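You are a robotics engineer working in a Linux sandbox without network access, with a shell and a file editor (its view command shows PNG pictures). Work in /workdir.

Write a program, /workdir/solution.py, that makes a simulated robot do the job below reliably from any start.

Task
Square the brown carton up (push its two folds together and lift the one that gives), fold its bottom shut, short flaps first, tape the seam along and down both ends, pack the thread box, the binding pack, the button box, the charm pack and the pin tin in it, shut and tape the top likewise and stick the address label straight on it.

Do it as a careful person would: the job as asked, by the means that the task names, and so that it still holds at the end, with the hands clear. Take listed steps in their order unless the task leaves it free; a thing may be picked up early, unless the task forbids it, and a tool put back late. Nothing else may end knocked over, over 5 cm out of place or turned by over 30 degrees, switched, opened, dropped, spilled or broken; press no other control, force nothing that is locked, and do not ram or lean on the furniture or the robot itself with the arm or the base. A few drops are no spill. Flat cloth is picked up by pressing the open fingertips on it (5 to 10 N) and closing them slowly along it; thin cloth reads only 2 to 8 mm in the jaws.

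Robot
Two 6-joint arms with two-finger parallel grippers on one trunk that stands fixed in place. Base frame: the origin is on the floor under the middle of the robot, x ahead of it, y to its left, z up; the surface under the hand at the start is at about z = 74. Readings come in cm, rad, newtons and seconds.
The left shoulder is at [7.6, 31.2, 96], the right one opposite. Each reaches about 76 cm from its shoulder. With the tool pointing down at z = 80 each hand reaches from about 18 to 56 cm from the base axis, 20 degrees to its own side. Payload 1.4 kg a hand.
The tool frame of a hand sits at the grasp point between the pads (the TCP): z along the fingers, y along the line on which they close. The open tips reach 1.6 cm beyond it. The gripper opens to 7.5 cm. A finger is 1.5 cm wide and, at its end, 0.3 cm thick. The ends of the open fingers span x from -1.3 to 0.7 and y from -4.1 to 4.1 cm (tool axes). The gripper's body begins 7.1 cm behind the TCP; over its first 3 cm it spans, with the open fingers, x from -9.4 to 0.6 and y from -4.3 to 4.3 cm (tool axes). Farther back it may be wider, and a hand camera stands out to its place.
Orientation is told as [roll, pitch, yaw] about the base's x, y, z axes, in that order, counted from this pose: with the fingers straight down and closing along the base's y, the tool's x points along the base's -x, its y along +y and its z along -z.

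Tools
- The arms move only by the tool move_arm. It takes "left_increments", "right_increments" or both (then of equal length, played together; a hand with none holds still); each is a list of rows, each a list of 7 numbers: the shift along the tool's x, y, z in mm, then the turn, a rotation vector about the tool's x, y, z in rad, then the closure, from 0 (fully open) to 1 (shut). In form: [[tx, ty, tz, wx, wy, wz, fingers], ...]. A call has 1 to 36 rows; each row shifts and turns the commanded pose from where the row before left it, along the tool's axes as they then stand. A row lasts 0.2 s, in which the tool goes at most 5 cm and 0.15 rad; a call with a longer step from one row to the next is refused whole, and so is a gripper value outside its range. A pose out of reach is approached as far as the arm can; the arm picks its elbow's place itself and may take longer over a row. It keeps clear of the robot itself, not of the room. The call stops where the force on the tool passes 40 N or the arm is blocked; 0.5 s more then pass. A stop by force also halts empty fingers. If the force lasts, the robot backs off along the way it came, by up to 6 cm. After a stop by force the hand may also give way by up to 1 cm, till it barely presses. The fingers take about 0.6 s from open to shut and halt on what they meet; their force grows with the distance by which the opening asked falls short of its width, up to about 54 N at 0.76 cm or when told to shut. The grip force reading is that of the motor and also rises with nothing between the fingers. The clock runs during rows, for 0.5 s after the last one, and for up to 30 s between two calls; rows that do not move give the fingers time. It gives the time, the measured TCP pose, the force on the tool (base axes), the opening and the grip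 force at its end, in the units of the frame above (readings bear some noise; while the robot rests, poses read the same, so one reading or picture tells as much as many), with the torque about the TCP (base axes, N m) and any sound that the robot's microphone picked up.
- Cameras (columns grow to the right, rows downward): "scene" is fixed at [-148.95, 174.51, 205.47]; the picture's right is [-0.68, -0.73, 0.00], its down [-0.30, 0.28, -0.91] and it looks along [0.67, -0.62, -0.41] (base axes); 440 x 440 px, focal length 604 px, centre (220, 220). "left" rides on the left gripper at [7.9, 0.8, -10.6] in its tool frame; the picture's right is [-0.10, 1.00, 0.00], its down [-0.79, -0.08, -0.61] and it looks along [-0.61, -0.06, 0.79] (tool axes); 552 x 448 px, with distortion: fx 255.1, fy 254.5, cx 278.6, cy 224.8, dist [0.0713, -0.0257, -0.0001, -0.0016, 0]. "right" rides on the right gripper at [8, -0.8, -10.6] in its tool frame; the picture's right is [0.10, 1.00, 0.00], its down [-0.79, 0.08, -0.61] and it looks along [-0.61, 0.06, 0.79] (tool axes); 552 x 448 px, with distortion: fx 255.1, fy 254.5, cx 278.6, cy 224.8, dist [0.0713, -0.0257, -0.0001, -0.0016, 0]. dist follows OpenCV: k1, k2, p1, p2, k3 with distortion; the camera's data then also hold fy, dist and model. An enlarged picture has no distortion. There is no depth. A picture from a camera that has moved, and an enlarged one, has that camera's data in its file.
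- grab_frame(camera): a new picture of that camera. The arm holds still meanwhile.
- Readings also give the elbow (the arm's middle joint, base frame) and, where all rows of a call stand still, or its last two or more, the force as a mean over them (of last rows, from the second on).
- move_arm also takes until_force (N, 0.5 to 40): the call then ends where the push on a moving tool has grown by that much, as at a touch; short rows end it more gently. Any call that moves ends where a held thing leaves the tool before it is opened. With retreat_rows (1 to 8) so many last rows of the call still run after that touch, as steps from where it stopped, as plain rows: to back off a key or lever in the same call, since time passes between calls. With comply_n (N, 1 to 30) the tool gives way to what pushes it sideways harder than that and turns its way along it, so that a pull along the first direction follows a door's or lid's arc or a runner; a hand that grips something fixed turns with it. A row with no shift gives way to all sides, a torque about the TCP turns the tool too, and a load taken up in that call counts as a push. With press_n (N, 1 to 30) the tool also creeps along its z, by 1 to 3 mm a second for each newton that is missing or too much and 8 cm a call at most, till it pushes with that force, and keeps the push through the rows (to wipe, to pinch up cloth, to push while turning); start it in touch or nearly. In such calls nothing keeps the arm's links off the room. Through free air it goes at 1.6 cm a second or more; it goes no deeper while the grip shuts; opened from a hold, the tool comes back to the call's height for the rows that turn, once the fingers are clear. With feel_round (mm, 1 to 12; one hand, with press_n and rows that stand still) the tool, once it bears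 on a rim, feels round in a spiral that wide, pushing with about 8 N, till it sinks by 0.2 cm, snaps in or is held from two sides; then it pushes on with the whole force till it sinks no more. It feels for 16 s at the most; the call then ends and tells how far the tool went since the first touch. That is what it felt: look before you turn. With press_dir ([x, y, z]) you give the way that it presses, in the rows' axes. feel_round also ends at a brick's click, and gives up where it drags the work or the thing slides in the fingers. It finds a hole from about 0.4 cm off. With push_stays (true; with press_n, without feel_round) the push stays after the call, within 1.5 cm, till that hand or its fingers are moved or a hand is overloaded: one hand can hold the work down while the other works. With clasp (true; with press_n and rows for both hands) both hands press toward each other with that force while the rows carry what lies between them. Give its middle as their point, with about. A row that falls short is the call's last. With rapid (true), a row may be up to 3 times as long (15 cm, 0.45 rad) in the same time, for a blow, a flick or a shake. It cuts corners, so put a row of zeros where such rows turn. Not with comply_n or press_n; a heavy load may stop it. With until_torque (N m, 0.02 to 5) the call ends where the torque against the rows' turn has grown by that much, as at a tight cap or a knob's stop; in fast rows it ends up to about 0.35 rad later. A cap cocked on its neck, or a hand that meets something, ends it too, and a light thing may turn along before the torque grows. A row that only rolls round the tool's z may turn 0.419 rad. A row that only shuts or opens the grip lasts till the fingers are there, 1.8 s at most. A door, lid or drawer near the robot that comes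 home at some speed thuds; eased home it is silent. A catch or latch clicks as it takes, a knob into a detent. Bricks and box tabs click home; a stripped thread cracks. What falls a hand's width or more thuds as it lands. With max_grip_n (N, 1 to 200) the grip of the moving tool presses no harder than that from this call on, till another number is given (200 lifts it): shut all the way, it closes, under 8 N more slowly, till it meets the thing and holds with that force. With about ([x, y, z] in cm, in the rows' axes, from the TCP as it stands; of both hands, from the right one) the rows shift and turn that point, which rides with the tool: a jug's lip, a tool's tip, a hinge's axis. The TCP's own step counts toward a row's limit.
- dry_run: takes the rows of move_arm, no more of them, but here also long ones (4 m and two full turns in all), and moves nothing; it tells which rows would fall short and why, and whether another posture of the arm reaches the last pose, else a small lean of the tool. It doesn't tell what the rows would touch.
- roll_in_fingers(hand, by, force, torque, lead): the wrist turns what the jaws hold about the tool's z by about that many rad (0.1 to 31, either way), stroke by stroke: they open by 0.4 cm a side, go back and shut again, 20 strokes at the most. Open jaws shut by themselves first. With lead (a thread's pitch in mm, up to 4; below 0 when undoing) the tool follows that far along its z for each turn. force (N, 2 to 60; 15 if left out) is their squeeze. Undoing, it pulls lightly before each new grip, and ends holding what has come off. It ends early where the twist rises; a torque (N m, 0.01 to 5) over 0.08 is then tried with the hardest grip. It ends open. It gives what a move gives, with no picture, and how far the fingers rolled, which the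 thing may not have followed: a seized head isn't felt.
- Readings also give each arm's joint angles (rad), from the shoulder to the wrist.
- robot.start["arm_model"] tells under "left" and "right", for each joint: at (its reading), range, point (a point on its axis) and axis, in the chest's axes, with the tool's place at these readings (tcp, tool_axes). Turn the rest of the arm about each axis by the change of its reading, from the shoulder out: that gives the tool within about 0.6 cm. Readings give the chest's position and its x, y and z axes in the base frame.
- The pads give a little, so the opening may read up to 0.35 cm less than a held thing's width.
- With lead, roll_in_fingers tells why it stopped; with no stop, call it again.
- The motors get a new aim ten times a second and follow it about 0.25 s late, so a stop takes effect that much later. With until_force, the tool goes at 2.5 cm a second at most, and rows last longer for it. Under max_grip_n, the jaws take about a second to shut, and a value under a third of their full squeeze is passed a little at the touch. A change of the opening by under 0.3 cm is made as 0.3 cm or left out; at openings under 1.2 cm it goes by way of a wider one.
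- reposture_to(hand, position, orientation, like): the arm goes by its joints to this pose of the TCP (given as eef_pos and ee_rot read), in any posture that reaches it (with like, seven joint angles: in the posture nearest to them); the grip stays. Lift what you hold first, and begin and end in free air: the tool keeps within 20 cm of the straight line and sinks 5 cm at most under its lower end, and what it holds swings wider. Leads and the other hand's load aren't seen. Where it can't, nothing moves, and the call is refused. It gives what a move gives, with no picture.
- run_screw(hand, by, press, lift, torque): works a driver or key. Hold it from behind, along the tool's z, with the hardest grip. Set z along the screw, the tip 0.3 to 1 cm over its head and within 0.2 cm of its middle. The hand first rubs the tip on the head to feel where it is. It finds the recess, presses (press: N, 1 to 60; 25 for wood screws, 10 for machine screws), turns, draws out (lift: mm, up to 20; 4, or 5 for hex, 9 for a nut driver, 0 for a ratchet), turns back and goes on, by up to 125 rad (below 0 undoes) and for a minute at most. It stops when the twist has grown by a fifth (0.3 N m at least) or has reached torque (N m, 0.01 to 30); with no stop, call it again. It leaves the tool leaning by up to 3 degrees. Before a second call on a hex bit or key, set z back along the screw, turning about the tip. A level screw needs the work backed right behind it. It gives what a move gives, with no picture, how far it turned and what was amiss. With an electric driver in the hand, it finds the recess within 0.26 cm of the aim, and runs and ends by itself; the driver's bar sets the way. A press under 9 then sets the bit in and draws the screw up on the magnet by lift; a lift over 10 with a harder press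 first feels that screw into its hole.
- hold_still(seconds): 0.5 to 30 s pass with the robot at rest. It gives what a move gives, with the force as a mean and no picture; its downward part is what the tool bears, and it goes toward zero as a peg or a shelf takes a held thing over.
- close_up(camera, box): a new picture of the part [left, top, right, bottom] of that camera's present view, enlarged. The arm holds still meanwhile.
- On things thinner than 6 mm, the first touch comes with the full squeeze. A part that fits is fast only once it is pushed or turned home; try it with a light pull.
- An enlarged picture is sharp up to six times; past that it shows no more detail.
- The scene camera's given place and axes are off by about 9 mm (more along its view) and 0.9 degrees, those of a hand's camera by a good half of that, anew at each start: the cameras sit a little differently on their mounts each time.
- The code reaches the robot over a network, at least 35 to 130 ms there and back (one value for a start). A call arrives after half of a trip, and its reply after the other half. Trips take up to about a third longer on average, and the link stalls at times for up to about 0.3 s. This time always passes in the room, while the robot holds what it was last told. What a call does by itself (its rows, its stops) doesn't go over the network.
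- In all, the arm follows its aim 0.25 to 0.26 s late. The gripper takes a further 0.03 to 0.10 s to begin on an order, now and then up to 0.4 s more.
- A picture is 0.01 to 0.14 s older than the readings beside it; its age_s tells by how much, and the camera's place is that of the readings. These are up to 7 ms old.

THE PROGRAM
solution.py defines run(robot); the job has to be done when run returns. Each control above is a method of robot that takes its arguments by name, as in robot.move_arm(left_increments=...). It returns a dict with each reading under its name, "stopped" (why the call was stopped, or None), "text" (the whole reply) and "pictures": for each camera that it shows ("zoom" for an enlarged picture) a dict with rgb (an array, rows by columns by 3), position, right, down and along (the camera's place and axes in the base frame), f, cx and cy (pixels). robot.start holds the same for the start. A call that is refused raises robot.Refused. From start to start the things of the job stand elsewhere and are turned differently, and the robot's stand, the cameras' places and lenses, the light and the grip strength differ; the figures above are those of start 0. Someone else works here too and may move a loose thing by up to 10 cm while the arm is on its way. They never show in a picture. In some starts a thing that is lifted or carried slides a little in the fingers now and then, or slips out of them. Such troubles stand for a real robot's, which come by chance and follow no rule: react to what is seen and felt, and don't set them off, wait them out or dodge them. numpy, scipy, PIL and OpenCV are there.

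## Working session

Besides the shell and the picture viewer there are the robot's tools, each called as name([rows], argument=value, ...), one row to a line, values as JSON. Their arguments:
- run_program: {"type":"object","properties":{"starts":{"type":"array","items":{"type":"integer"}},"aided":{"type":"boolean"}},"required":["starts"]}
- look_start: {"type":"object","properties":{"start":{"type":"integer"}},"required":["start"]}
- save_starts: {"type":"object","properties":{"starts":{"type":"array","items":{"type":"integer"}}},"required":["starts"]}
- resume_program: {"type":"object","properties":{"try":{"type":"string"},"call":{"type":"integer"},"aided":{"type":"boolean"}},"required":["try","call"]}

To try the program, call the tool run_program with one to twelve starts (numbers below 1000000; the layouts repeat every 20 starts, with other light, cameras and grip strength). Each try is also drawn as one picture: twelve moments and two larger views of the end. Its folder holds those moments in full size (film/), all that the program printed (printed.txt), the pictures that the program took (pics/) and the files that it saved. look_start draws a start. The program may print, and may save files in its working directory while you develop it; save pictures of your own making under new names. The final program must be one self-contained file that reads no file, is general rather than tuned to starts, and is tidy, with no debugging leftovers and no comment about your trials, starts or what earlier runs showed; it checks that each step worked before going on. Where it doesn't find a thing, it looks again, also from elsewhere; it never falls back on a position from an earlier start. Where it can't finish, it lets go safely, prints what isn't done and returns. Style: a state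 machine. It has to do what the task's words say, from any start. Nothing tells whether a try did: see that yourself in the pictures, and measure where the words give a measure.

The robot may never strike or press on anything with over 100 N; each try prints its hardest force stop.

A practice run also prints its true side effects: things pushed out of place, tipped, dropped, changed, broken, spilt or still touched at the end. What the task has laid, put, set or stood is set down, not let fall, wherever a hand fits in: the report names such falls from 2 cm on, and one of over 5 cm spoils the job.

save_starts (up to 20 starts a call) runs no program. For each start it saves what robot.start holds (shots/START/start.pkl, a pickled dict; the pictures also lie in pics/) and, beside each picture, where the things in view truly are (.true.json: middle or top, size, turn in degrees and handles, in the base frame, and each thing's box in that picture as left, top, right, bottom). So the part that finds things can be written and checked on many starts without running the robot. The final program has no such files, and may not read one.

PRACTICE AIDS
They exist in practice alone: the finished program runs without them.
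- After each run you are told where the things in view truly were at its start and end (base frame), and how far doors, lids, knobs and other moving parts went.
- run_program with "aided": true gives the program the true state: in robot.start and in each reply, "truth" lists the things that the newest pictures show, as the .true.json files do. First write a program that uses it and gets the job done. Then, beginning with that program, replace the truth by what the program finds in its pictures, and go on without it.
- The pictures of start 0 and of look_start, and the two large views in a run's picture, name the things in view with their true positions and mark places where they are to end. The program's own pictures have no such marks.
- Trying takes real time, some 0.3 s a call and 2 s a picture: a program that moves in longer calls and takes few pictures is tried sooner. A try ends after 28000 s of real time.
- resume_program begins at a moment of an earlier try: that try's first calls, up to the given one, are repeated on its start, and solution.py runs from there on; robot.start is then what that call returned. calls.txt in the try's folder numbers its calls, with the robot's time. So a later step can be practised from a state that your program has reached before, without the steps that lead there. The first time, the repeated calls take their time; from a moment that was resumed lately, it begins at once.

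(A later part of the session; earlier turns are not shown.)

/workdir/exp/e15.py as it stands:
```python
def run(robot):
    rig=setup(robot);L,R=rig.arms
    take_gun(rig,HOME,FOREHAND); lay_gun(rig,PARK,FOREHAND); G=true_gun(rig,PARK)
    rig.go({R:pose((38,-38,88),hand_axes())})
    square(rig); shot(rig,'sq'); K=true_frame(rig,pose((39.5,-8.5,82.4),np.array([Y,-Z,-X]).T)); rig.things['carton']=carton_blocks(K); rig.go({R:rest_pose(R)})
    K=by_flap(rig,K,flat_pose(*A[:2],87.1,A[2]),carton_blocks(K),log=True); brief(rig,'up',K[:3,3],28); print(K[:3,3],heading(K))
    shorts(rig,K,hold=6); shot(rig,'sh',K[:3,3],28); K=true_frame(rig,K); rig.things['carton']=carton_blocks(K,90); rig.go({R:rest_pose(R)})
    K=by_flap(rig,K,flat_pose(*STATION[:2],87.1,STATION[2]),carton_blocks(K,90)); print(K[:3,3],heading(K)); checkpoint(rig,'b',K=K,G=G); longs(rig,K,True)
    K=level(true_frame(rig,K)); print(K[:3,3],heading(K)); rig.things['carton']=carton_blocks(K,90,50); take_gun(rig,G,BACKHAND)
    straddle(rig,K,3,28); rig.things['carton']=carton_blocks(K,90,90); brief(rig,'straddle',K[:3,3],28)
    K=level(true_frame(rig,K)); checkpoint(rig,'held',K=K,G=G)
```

View /workdir/v/a.png

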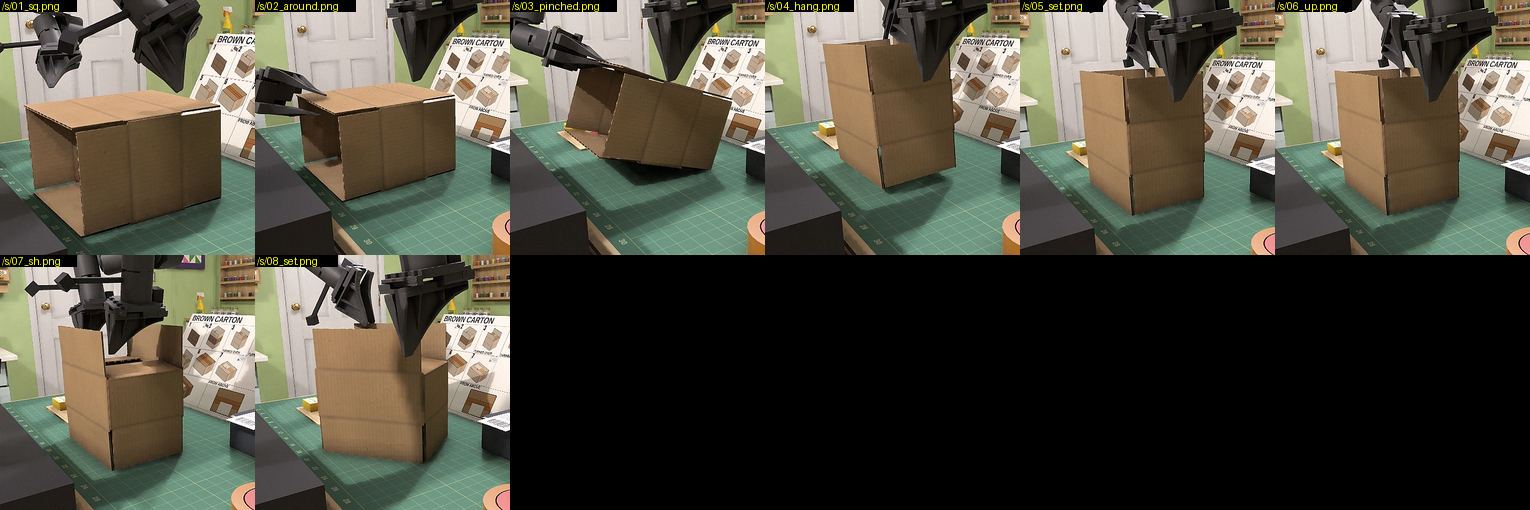

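```bash
cd /workdir && wc -l src/*.py exp/common.py exp/dev.py exp/e15.py && cat src/10_base.py src/20_arm.py
```

```text
  109 src/10_base.py
  133 src/20_arm.py
   62 src/25_space.py
  209 src/30_view.py
  169 src/40_rig.py
   50 src/60_steps.py
   25 src/62_gun.py
  157 exp/common.py
   61 exp/dev.py
   11 exp/e15.py
  986 total
"""Squares up a flat carton, tapes its bottom, packs it, tapes its top and labels it.

Lengths are in cm, forces in N, angles in degrees where a name says so and else in rad.
Poses are 4 x 4 matrices in the base frame.
"""
from functools import lru_cache

import cv2
import numpy as np
from scipy import ndimage
from scipy.optimize import least_squares
from scipy.spatial.distance import cdist
from scipy.spatial.transform import Rotation

TABLE = 74.0                       # height of the mat
SQUARE = 2.54                      # side of a square of the mat's grid
X, Y, Z = np.eye(3)
DOWN = np.diag([-1.0, 1.0, -1.0])  # tool axes with the fingers straight down
JAW = 7.5                          # widest opening
TIP = 1.6                          # how far the fingertips reach beyond the TCP
FINGERTIP = np.array([-0.3, 0.0, TIP])


class Trouble(Exception):
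    """A step did not come out as it should."""


# ---------------------------------------------------------------- geometry

def unit(v):
    v = np.asarray(v, float)
    return v / np.linalg.norm(v, axis=-1, keepdims=True)


def turn(vector):
    """Rotation matrix of a rotation vector."""
    return cv2.Rodrigues(np.asarray(vector, float))[0]


def turn_vector(matrix):
    return Rotation.from_matrix(matrix).as_rotvec()


def about(axis, degrees):
    return turn(np.asarray(axis, float) * np.radians(degrees))


def pose(position=(0, 0, 0), axes=np.eye(3)):
    matrix = np.eye(4)
    matrix[:3, :3] = axes
    matrix[:3, 3] = position
    return matrix


def inverse(matrix):
    return pose(-matrix[:3, :3].T @ matrix[:3, 3], matrix[:3, :3].T)


def apply(matrix, points):
    return np.asarray(points, float) @ matrix[:3, :3].T + matrix[:3, 3]


def shifted(matrix, offset):
    return pose(matrix[:3, 3] + offset, matrix[:3, :3])


def mix(a, b, share):
    return np.asarray(a, float) * (1 - share) + np.asarray(b, float) * share


def between(a, b, share, point=(0, 0, 0)):
    """The pose that lies a share of the way from a to b, if one of its points goes straight."""
    rotation = a[:3, :3] @ turn(share * turn_vector(a[:3, :3].T @ b[:3, :3]))
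    return tool_at(mix(apply(a, point), apply(b, point), share), rotation, point)


def gap(a, b):
    """Distance and angle between two poses."""
    return (np.linalg.norm(a[:3, 3] - b[:3, 3]),
            np.linalg.norm(turn_vector(a[:3, :3].T @ b[:3, :3])))


def flat_pose(x, y, z, yaw):
    return pose((x, y, z), about(Z, yaw))


def heading(matrix):
    """Direction of a pose's x axis in degrees."""
    return np.degrees(np.arctan2(matrix[1, 0], matrix[0, 0]))


def wrap(value, period=360.0):
    return (value + period / 2) % period - period / 2


def hand_axes(yaw=0.0, pitch=0.0, roll=0.0):
    """Fingers down, leant to the left by roll and forward by pitch, then turned by yaw."""
    return about(Z, yaw) @ about(Y, -pitch) @ about(X, roll) @ DOWN


def tool_at(point, axes, tool_point=(0, 0, 0)):
    """The tool pose that brings a point of the tool to a point of the room."""
    return pose(np.asarray(point, float) - axes @ np.asarray(tool_point, float), axes)


def nearest_rotation(matrix):
    u, _, vt = np.linalg.svd(matrix)
    return u @ vt


# ---------------------------------------------------------------- one arm

JOINTS = [0, 1, 3, 4, 5, 6]                                 # the readings that are real joints
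STIFFNESS = np.array([80.0, 80.0, 80.0, 10.0, 10.0, 10.0])  # of the motors, N m / rad
FLEX = np.radians([0.0, 0.05, 0.1, 0.35, 0.5, 0.0])         # bending that no reading shows, per N m
LINK_MASS = np.array([0.3, 1.3, 0.9, 0.4, 0.4, 0.65])
UPPER_ARM, FOREARM, FOREARM_KINK, WRIST = 26.4, 25.22, 0.2402, 7.39
LEAST_BEND = 0.25                                           # keeps the elbow short of straight
WRIST_TO_TCP = np.array([4.4, 0.0, 16.66])


class Arm:
    """Kinematics of one arm, with the errors of its joint readings and of its camera's mount."""

    def __init__(self, name, start):
        model = start["arm_model"][name]
        chest = np.array(start["chest position"], float)
        self.name = name
        self.side = 1 if name == "left" else -1
        self.home_angles = np.array(model["at"])[JOINTS]
        self.limits = np.array(model["range"])[JOINTS]
        self.limits[2, 0] = FOREARM_KINK + LEAST_BEND
        self.points = np.array(model["point"])[JOINTS] + chest
        self.axes = unit(np.array(model["axis"])[JOINTS])
        self.home = pose(np.array(model["tcp"]) + chest, nearest_rotation(np.array(model["tool_axes"]).T))
        self.base = np.array([*self.points[0, :2], self.points[1, 2]])
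        self.offsets = np.zeros(6)
        self.mount = np.zeros(6)
        self.load = None               # weight (N) and centre (tool frame) of what the hand carries
        self.cargo = np.zeros((0, 4))  # spheres that cover it
        self.take(start)
        self.command = self.read
        self.goal = self.now()
        self.push, self.point = np.zeros(3), FINGERTIP
        self.closure = float(np.clip(1 - self.opening / JAW, 0, 1))

    def take(self, reply):
        name = self.name
        self.angles = np.array(reply[name + "_joint angles"])[JOINTS]
        axes = Rotation.from_euler("xyz", reply[name + "_ee_rot"]).as_matrix() @ DOWN
        self.read = pose(reply[name + "_eef_pos"], axes)
        self.opening = reply[name + "_opening"]
        self.force = np.array(reply.get(name + "_mean force", reply[name + "_wrist_force"]))

    def chain(self, angles):
        """Tool pose, and a point and the direction of each joint's axis."""
        moved = np.eye(4)
        points, axes = [], []
        for point, axis, change in zip(self.points, self.axes, angles - self.home_angles):
            points.append(apply(moved, point))
            axes.append(moved[:3, :3] @ axis)
            rotation = turn(axis * change)
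            moved = moved @ pose(point - rotation @ point, rotation)
        return moved @ self.home, np.array(points), np.array(axes)

    def solve(self, tool):
        """Joint angles for a tool pose, and their least distance from a limit (below 0: out of reach)."""
        wrist = apply(tool, -WRIST_TO_TCP) - self.base
        azimuth = np.arctan2(wrist[1], wrist[0])
        axes = turn(-azimuth * Z) @ tool[:3, :3]
        lean = np.arcsin(np.clip(axes[1, 2], -1, 1))
        dip = wrap(np.arctan2(axes[0, 2], axes[2, 2]) - 2.4, 2 * np.pi) + 2.4
        out = np.hypot(wrist[0], wrist[1]) - 2.0 - WRIST * np.sin(dip)
        up = wrist[2] - WRIST * np.cos(dip)
        cosine = (out ** 2 + up ** 2 - UPPER_ARM ** 2 - FOREARM ** 2) / (2 * UPPER_ARM * FOREARM)
        bend = np.arccos(np.clip(cosine, -1, np.cos(LEAST_BEND)))
        shoulder = np.arctan2(out, up) - np.arctan2(FOREARM * np.sin(bend), UPPER_ARM + FOREARM * np.cos(bend))
        elbow = bend + FOREARM_KINK
        rest = (turn((dip - np.pi) * Y) @ turn(lean * X) @ DOWN).T @ axes
        angles = np.array([-self.side * azimuth, shoulder, elbow, dip - shoulder - elbow,
                           np.pi / 2 + self.side * lean, -self.side * np.arctan2(rest[1, 0], rest[0, 0])])
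        angles[2] -= max(cosine - np.cos(LEAST_BEND), 0) / np.sin(LEAST_BEND)
        read = angles - self.offsets
        return angles, min(np.min(read - self.limits[:, 0]), np.min(self.limits[:, 1] - read))

    def within(self, angles, margin):
        """The nearest true joint angles whose readings keep a margin from their limits."""
        return np.clip(angles - self.offsets, *(self.limits + (margin, -margin)).T) + self.offsets

    @staticmethod
    def torques(points, axes, at, force):
        return np.einsum("ij,ij->i", axes, np.cross(at - points, force)) / 100

    def load_torques(self, tool, points, axes):
        if self.load is None:
            return np.zeros(6)
        weight, centre = self.load
        return self.torques(points, axes, apply(tool, centre), -weight * Z)

    def sag(self, tool, points, axes):
        """How far each joint bends under the arm's own weight and its load."""
        centres = [points[0], points[1:3].mean(0), points[2:4].mean(0), points[4], points[5],
                   apply(tool, (-4, 0, -8))]
        total = self.load_torques(tool, points, axes)
        for link, (mass, centre) in enumerate(zip(LINK_MASS, centres)):
            total[:link + 1] += self.torques(points, axes, centre, -9.81 * mass * Z)[:link + 1]
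        return FLEX * total

    def changed(self, tool, angles, change):
        """The tool pose after a small change of the joint angles."""
        return self.chain(angles + change)[0] @ inverse(self.chain(angles)[0]) @ tool

    def now(self):
        """Where the tool truly is."""
        return self.changed(self.read, self.angles, self.offsets + self.sag(*self.chain(self.angles)))

    def eased(self, tool, point, margin=0.06):
        """A pose turned about one of its points as little as keeps the joints a margin from their limits."""
        at = apply(tool, point)
        for _ in range(8):
            angles = self.solve(tool)[0]
            excess = self.within(angles, margin) - angles
            bound = np.abs(excess) > 2e-3
            if not bound.any():
                break
            tried = [self.solve(tool_at(at, turn(0.005 * axis) @ tool[:3, :3], point))[0] for axis in (X, Y, Z)]
            step = np.linalg.lstsq((tried - angles).T[bound] / 0.005, excess[bound], rcond=0.02)[0]
            tool = tool_at(at, turn(step / max(1, np.linalg.norm(step) / 0.1)) @ tool[:3, :3], point)
        return tool

    def aim(self, tool, force, point):
        """The command under which the tool rests at a pose while one of its points pushes with a force."""
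        tool = self.eased(tool, point)
        angles, room = self.solve(tool)
        if room < 0:
            raise Trouble("the %s hand cannot reach %s" % (self.name, tool[:3, 3].round(1)))
        reached, points, axes = self.chain(angles)
        pushing = self.torques(points, axes, apply(reached, point), force)
        change = (pushing - self.load_torques(reached, points, axes)) / STIFFNESS
        change += FLEX * pushing - self.sag(reached, points, axes)
        return self.changed(tool, angles, self.within(angles + change, 0.015) - self.offsets - angles)
```

```bash
cd /workdir && cat src/25_space.py src/40_rig.py src/60_steps.py src/62_gun.py
```

```text
# ---------------------------------------------------------------- room to move

def beads(start, end, radius, count):
    """A row of spheres (x, y, z, radius)."""
    return np.c_[np.linspace(start, end, count), np.full(count, radius)]


def carried(matrix, spheres):
    return np.c_[apply(matrix, spheres[:, :3]), spheres[:, 3]]


def block(frame, size, centre=(0, 0, 0)):
    """A box: its pose and half its size."""
    return frame @ pose(centre), np.asarray(size, float) / 2


@lru_cache(maxsize=None)
def hand_spheres(side, opening):
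    rows = [beads((-4.4, 0, -12), (-4.4, 0, -17), 3.3, 3), beads((-1, 0, -13), (6, 0.6 * side, -11), 0.6, 3),
            [(8, 0.8 * side, -10.6, 1.8)]]
    rows += [beads((-7.6, y, -8.4), (-1.0, y, -8.4), 1.6, 3) for y in (-2.8, 0, 2.8)]
    for up, front, thickness in ((0.3, -0.9, 0.3), (1.5, -2.1, 0.6), (3, -3.4, 0.9), (5, -5.4, 1.4), (7, -9.4, 1.8)):
        for sign in (-1, 1):
            y = sign * (opening / 2 + thickness - 0.3)
            rows.append(beads((0.3, y, TIP - up), (front + 0.3, y, TIP - up), 0.3, 2 + int(-front / 2.5)))
    return np.vstack(rows)


def body(arm, tool, opening):
    """Spheres that cover an arm and what it carries, or None where it cannot take the pose."""
    angles, room = arm.solve(tool)
    if room < 0.02:
        return None
    outward = turn(-arm.side * angles[0] * Z) @ X
    dip = angles[1:4].sum()
    ahead, back = outward * np.sin(dip) + Z * np.cos(dip), Z * np.sin(dip) - outward * np.cos(dip)
    elbow = arm.base + 2 * outward + UPPER_ARM * (outward * np.sin(angles[1]) + Z * np.cos(angles[1]))
    knuckle = apply(tool, -WRIST_TO_TCP)
    wrist = knuckle - WRIST * ahead
    hand = np.vstack([hand_spheres(arm.side, round(opening, 1)), arm.cargo])
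    return np.vstack([carried(tool, hand), beads(knuckle + 4 * back, knuckle + 6.5 * back, 3.2, 2),
                      beads(wrist, wrist + 4 * back + 3 * ahead, 3.4, 2), beads(elbow, wrist, 3.6, 7),
                      beads(elbow, (elbow + arm.base) / 2, 4.0, 4)])


def distance_to_blocks(spheres, blocks):
    frames, halves = np.array([b[0] for b in blocks]), np.array([b[1] for b in blocks])
    beyond = np.abs((spheres[None, :, :3] - frames[:, None, :3, 3]) @ frames[:, :3, :3]) - halves[:, None]
    outside = np.linalg.norm(np.maximum(beyond, 0), axis=2) + np.minimum(beyond.max(2), 0)
    return (outside - spheres[:, 3]).min()


def distance_between(a, b):
    return (cdist(a[:, :3], b[:, :3]) - a[:, 3:] - b[:, 3]).min()


FURNITURE = [block(np.eye(4), (80, 200, 20), (63, 0, TABLE - 10)),              # table
             block(np.eye(4), (34, 80, 20), (0, 0, 76)),                        # stand that bears the arms
             block(np.eye(4), (10, 10, 80), (0, 0, 130)),                       # mast
             block(pose((66, 0, TABLE), about(Y, 20)), (20, 44, 34), (10, 0, 17))]  # instruction board

# ---------------------------------------------------------------- moving

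class Way:
    """A waypoint: tool pose, opening of the jaws (None: as it is), and the push of the tool's working point."""

    def __init__(self, tool, opening=None, push=(0, 0, 0), point=FINGERTIP):
        self.tool, self.opening, self.push, self.point = tool, opening, np.asarray(push, float), point


def rest_pose(arm):
    return pose((30, 40 * arm.side, 100), hand_axes(0, 10, 0))


class Rig:
    """Both arms and the cameras, in true coordinates."""

    def __init__(self, robot):
        self.robot = robot
        self.left, self.right = self.arms = Arm("left", robot.start), Arm("right", robot.start)
        self.calibration = Calibration(self.arms)
        self.things = {}               # the blocks that cover each thing on the table
        self.random = np.random.default_rng(0)

    def take(self, reply):
        for arm in self.arms:
            arm.take(reply)
        return reply

    def rows(self, arm, ways, counts):
        """The rows that lead an arm through its waypoints, and the state after each."""
        rows, states = [], []
        command, goal, push, closure = arm.command, arm.goal, arm.push, arm.closure
        for way, count in zip(ways, counts):
            target = closure if way.opening is None else float(np.clip(1 - way.opening / JAW, 0, 1))
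            for share in np.arange(1, count + 1) / count:
                tool, pushing = between(goal, way.tool, share, way.point), mix(push, way.push, share)
                aimed = arm.aim(tool, pushing, way.point)
                distance, angle = gap(command, aimed)
                if distance > 4.9 or angle > 0.148:
                    aimed = between(command, aimed, min(4.9 / (distance + 1e-9), 0.148 / (angle + 1e-9)))
                step = inverse(command) @ aimed
                fingers = closure + share * (target - closure)
                rows.append([float(v) for v in (*step[:3, 3] * 10, *turn_vector(step[:3, :3]), fingers)])
                command = aimed
                states.append((command, tool, pushing, fingers))
            goal, push, closure = way.tool, way.push, target
        return rows, states

    def move(self, paths, speed=15.0, spin=35.0, rest=0, **options):
        """Leads the arms through their waypoints together, at so many cm and degrees a second."""
        paths = {arm: [w if isinstance(w, Way) else Way(w) for w in (p if isinstance(p, list) else [p])]
                 for arm, p in paths.items()}
        length = max(len(ways) for ways in paths.values())
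        counts = np.ones(length, int)
        for arm, ways in paths.items():
            ways += [ways[-1]] * (length - len(ways) + rest)
            goal, aimed = arm.goal, arm.command
            for index, way in enumerate(ways[:length]):
                following = arm.aim(way.tool, way.push, way.point)
                distance, angle = np.maximum(gap(goal, way.tool), gap(aimed, following))
                needed = max(distance / speed, np.degrees(angle) / spin) / 0.2
                counts[index] = max(counts[index], int(np.ceil(needed - 0.05)))
                goal, aimed = way.tool, following
        counts = [*counts, *[1] * rest]
        plans = {arm: self.rows(arm, ways, counts) for arm, ways in paths.items()}
        total = sum(counts)
        for first in range(0, total, 36):
            last = min(first + 36, total)
            rows = {arm.name + "_increments": plan[0][first:last] for arm, plan in plans.items()}
            reply = self.take(self.robot.move_arm(**rows, **options))
            for arm, plan in plans.items():
                arm.command, arm.goal, arm.push, arm.closure = plan[1][last - 1]
                arm.point = paths[arm][-1].point
            if reply["stopped"] or "out of reach" in reply["text"]:
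                for arm in plans:
                    arm.command, arm.goal, arm.push = arm.read, arm.now(), np.zeros(3)
                raise Trouble("an arm was stopped: " + (reply["stopped"] or "out of reach"))
        return reply

    def other(self, arm):
        return self.right if arm is self.left else self.left

    def clearance(self, arm, tool, opening, skip=()):
        """How far an arm at a pose stays from everything, the other arm included."""
        spheres = body(arm, tool, opening)
        if spheres is None:
            return -10.0
        blocks = FURNITURE + [b for name, blocks in self.things.items() if name not in skip for b in blocks]
        least = distance_to_blocks(spheres, blocks)
        other = self.other(arm)
        others = body(other, other.eased(other.goal, other.point), JAW * (1 - other.closure))
        return least if others is None else min(least, distance_between(spheres, others) - 1.0)

    def route(self, arm, goal, opening, margin=2.0):
        """Tool poses that lead an arm round everything to a goal, or None."""
        if self.clearance(arm, goal, opening) < -1.0:
            return None
        ends = [arm.goal, goal]
        start, end = (arm.within(arm.solve(tool)[0], 0.03) for tool in ends)
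        rooms = [self.clearance(arm, tool, opening) for tool in ends]

        def leg(a, b):
            count = 1 + int(max(np.abs(b - a) * (20, 20, 18, 11, 9, 7)))
            tools = [arm.chain(a + (b - a) * share)[0] for share in np.arange(1, count + 1) / count]
            for index in self.random.permutation(count):
                tool = tools[index]
                near = [max(room, -1.0) - 0.4 + 0.15 * gap(tool, at)[0] for room, at in zip(rooms, ends)]
                if self.clearance(arm, tool, opening) < min(margin, *near):
                    return None
            return tools

        def lifted(tool, spread):
            offset = self.random.normal(size=3) * spread + Z * self.random.uniform(0, 3 * spread)
            angles, room = arm.solve(shifted(tool, offset - tool[:3, 2] * self.random.uniform(0, 2 * spread)))
            return arm.within(angles, 0.1)

        direct = leg(start, end)
        if direct is not None:
            return direct[:-1] + [goal]
        trees = [[(start, [])], [(end, [])]]
        for attempt in range(240):
            tree, facing = trees[attempt % 2], trees[1 - attempt % 2]
            origin, way = tree[self.random.integers(len(tree)) if attempt % 4 > 1 else 0]
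            via = lifted(arm.chain(origin)[0], 2.0 + attempt / 40)
            if attempt > 20 and attempt % 3 == 0:
                via = via + self.random.uniform(0, 0.6) * (arm.home_angles * (0, 1, 1, 1, 1, 0) - via)
            out = leg(origin, via)
            if out is None:
                continue
            tree.append((via, way + out))
            for meeting, rest in sorted(facing, key=lambda node: np.abs(node[0] - via).max())[:3]:
                across = leg(via, meeting)
                if across is not None:
                    tools = way + out + across[:-1] + rest[::-1]
                    return (tools if attempt % 2 == 0 else tools[::-1]) + [goal]
        return None

    def travel(self, arm, way, speed):
        """Takes one arm through free air to a waypoint, if there is a way."""
        opening = JAW * (1 - arm.closure)
        arm.goal = arm.eased(arm.goal, arm.point)
        tools = self.route(arm, arm.eased(way.tool, way.point),
                           arm.opening if len(arm.cargo) else max(opening, way.opening or 0.0))
        if tools is not None:
            self.move({arm: [Way(tool) for tool in tools[:-1]] + [way]}, speed=speed, spin=42)
        return tools is not None

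    def go(self, goals, speed=25.0):
        """Takes the arms to their waypoints one after the other; one that is in the way steps aside."""
        waiting = {arm: way if isinstance(way, Way) else Way(way) for arm, way in goals.items()}
        aside = list(waiting)[1:]
        while waiting:
            done = next((arm for arm, way in waiting.items() if self.travel(arm, way, speed)), None)
            if done is not None:
                del waiting[done]
            elif not aside or not self.travel(aside[0], Way(rest_pose(aside.pop())), speed):
                raise Trouble("no free way for the %s hand" % next(iter(waiting)).name)

    def grip(self, openings, **options):
        """Sets the jaws and gives them time."""
        ways = {arm: Way(arm.goal, opening, arm.push, arm.point) for arm, opening in openings.items()}
        return self.move(ways, rest=3, **options)

    def look(self, arm):
        view = View(self.robot.grab_frame(camera=arm.name)["pictures"][arm.name])
        self.calibration.place(arm, view)
        return view



# ---------------------------------------------------------------- the carton

LENGTH, WIDTH, HEIGHT = 23.7, 16.7, 10.1   # outside of the walls
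CARD, FLAP = 0.35, 8.0
SHORT_HINGE, LONG_HINGE = 4.7, 5.1         # above the middle of the walls
LID = LONG_HINGE + CARD                    # outer face of the shut flaps
STATION = (42.5, -10.0, 128.0)             # where and how turned the carton is worked on


def lean_axes(frame, along=0.0, across=0.0, yaw=0.0):
    """Fingers down, with the wrist leant toward the frame's x by along and toward its y by across."""
    return frame[:3, :3] @ about(X, -across) @ about(Y, along) @ about(Z, yaw) @ DOWN


def flap_block(frame, outward, up, degrees, length):
    """A flap on the wall that faces outward, bent inward by so many degrees."""
    short = abs(outward[0]) > 0.5
    hinge = outward * ((LENGTH if short else WIDTH) - CARD) / 2 + up * (SHORT_HINGE if short else LONG_HINGE)
    along = up * np.cos(np.radians(degrees)) - outward * np.sin(np.radians(degrees))
    edge = np.cross(outward, up)
    return block(frame @ pose(hinge, np.array([along, edge, np.cross(along, edge)]).T),
                 (FLAP, length, CARD), (FLAP / 2, 0, 0))


def carton_blocks(frame, short=0.0, long=0.0, under=0.0):
    """Walls and flaps of the squared carton; the frame's z points out of the end that is worked on."""
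    blocks = []
    for sign in (-1, 1):
        blocks += [block(frame, (CARD, WIDTH, HEIGHT), sign * X * (LENGTH - CARD) / 2),
                   block(frame, (LENGTH, CARD, HEIGHT), sign * Y * (WIDTH - CARD) / 2)]
        for up, short_bend, long_bend in ((Z, short, long), (-Z, under, under)):
            blocks += [flap_block(frame, sign * X, up, short_bend, WIDTH - 1),
                       flap_block(frame, sign * Y, up, long_bend, LENGTH - 1)]
    return blocks


def level(frame):
    """The level frame at the same place with the same heading."""
    return flat_pose(*frame[:3, 3], heading(frame))


def touch(frame, point, axes, force=(0, 0, 0), opening=None):
    """A waypoint with the fingertips at a point of a frame, pushing with a force in its axes."""
    return Way(tool_at(apply(frame, point), axes, FINGERTIP), opening, frame[:3, :3] @ force)


def together(steps):
    return {arm: [step[arm] for step in steps] for arm in steps[0]}


# ---------------------------------------------------------------- the tape gun

# Its frame lies in its middle, with x toward the roller and z up while it lies on its side.
ROLLER, ROLLER_RADIUS = np.array([14.15, -5.05, 0.0]), 1.2
GUN_WEIGHT, GUN_BALANCE = 4.3, np.array([2.5, 0.5, 0.0])
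GUN_SIZE = (30.7, 12.5, 5.8)
FOREHAND = pose((-5.6, -1.75, -0.2), hand_axes(0, 25, 0))     # the grip that reaches it where it lies
BACKHAND = pose((-5.0, -1.75, -0.7), hand_axes(180, -6, 0))   # the grip that can tape
GUN_SPHERES = np.vstack(
    [beads((-14.3, -1.75, z), (-3, -1.75, z), 1.2, 6) for z in (-0.7, 0.7)]
    + [[(3.6 + 4.4 * np.cos(a), 0.9 + 4.4 * np.sin(a), z, 1.0) for a in np.arange(0, 6.28, 0.63)] for z in (-1.9, 1.9)]
    + [beads((-4, -2.7, -2.6), (11, -4.6, -2.6), 0.3, 6), beads(ROLLER - 1.7 * Z, ROLLER + 1.7 * Z, ROLLER_RADIUS, 3)])


def gun_blocks(frame):
    return [block(frame, (13, 2.2, 3.8), (-8.9, -1.75, 0)), block(frame, (10.7, 10.7, 5.8), (3.6, 0.9, 0)),
            block(frame, (7, 5, 5.8), (12, -3.8, 0))]


def gun_over(carton, along, height, tilt):
    """The gun's pose with its roller in the plane of the seam and its handle raised by tilt degrees."""
    axes = about(Y, -tilt) @ np.array([-X, Z, Y]).T
    return carton @ tool_at((along, 0, height), axes, ROLLER)
```

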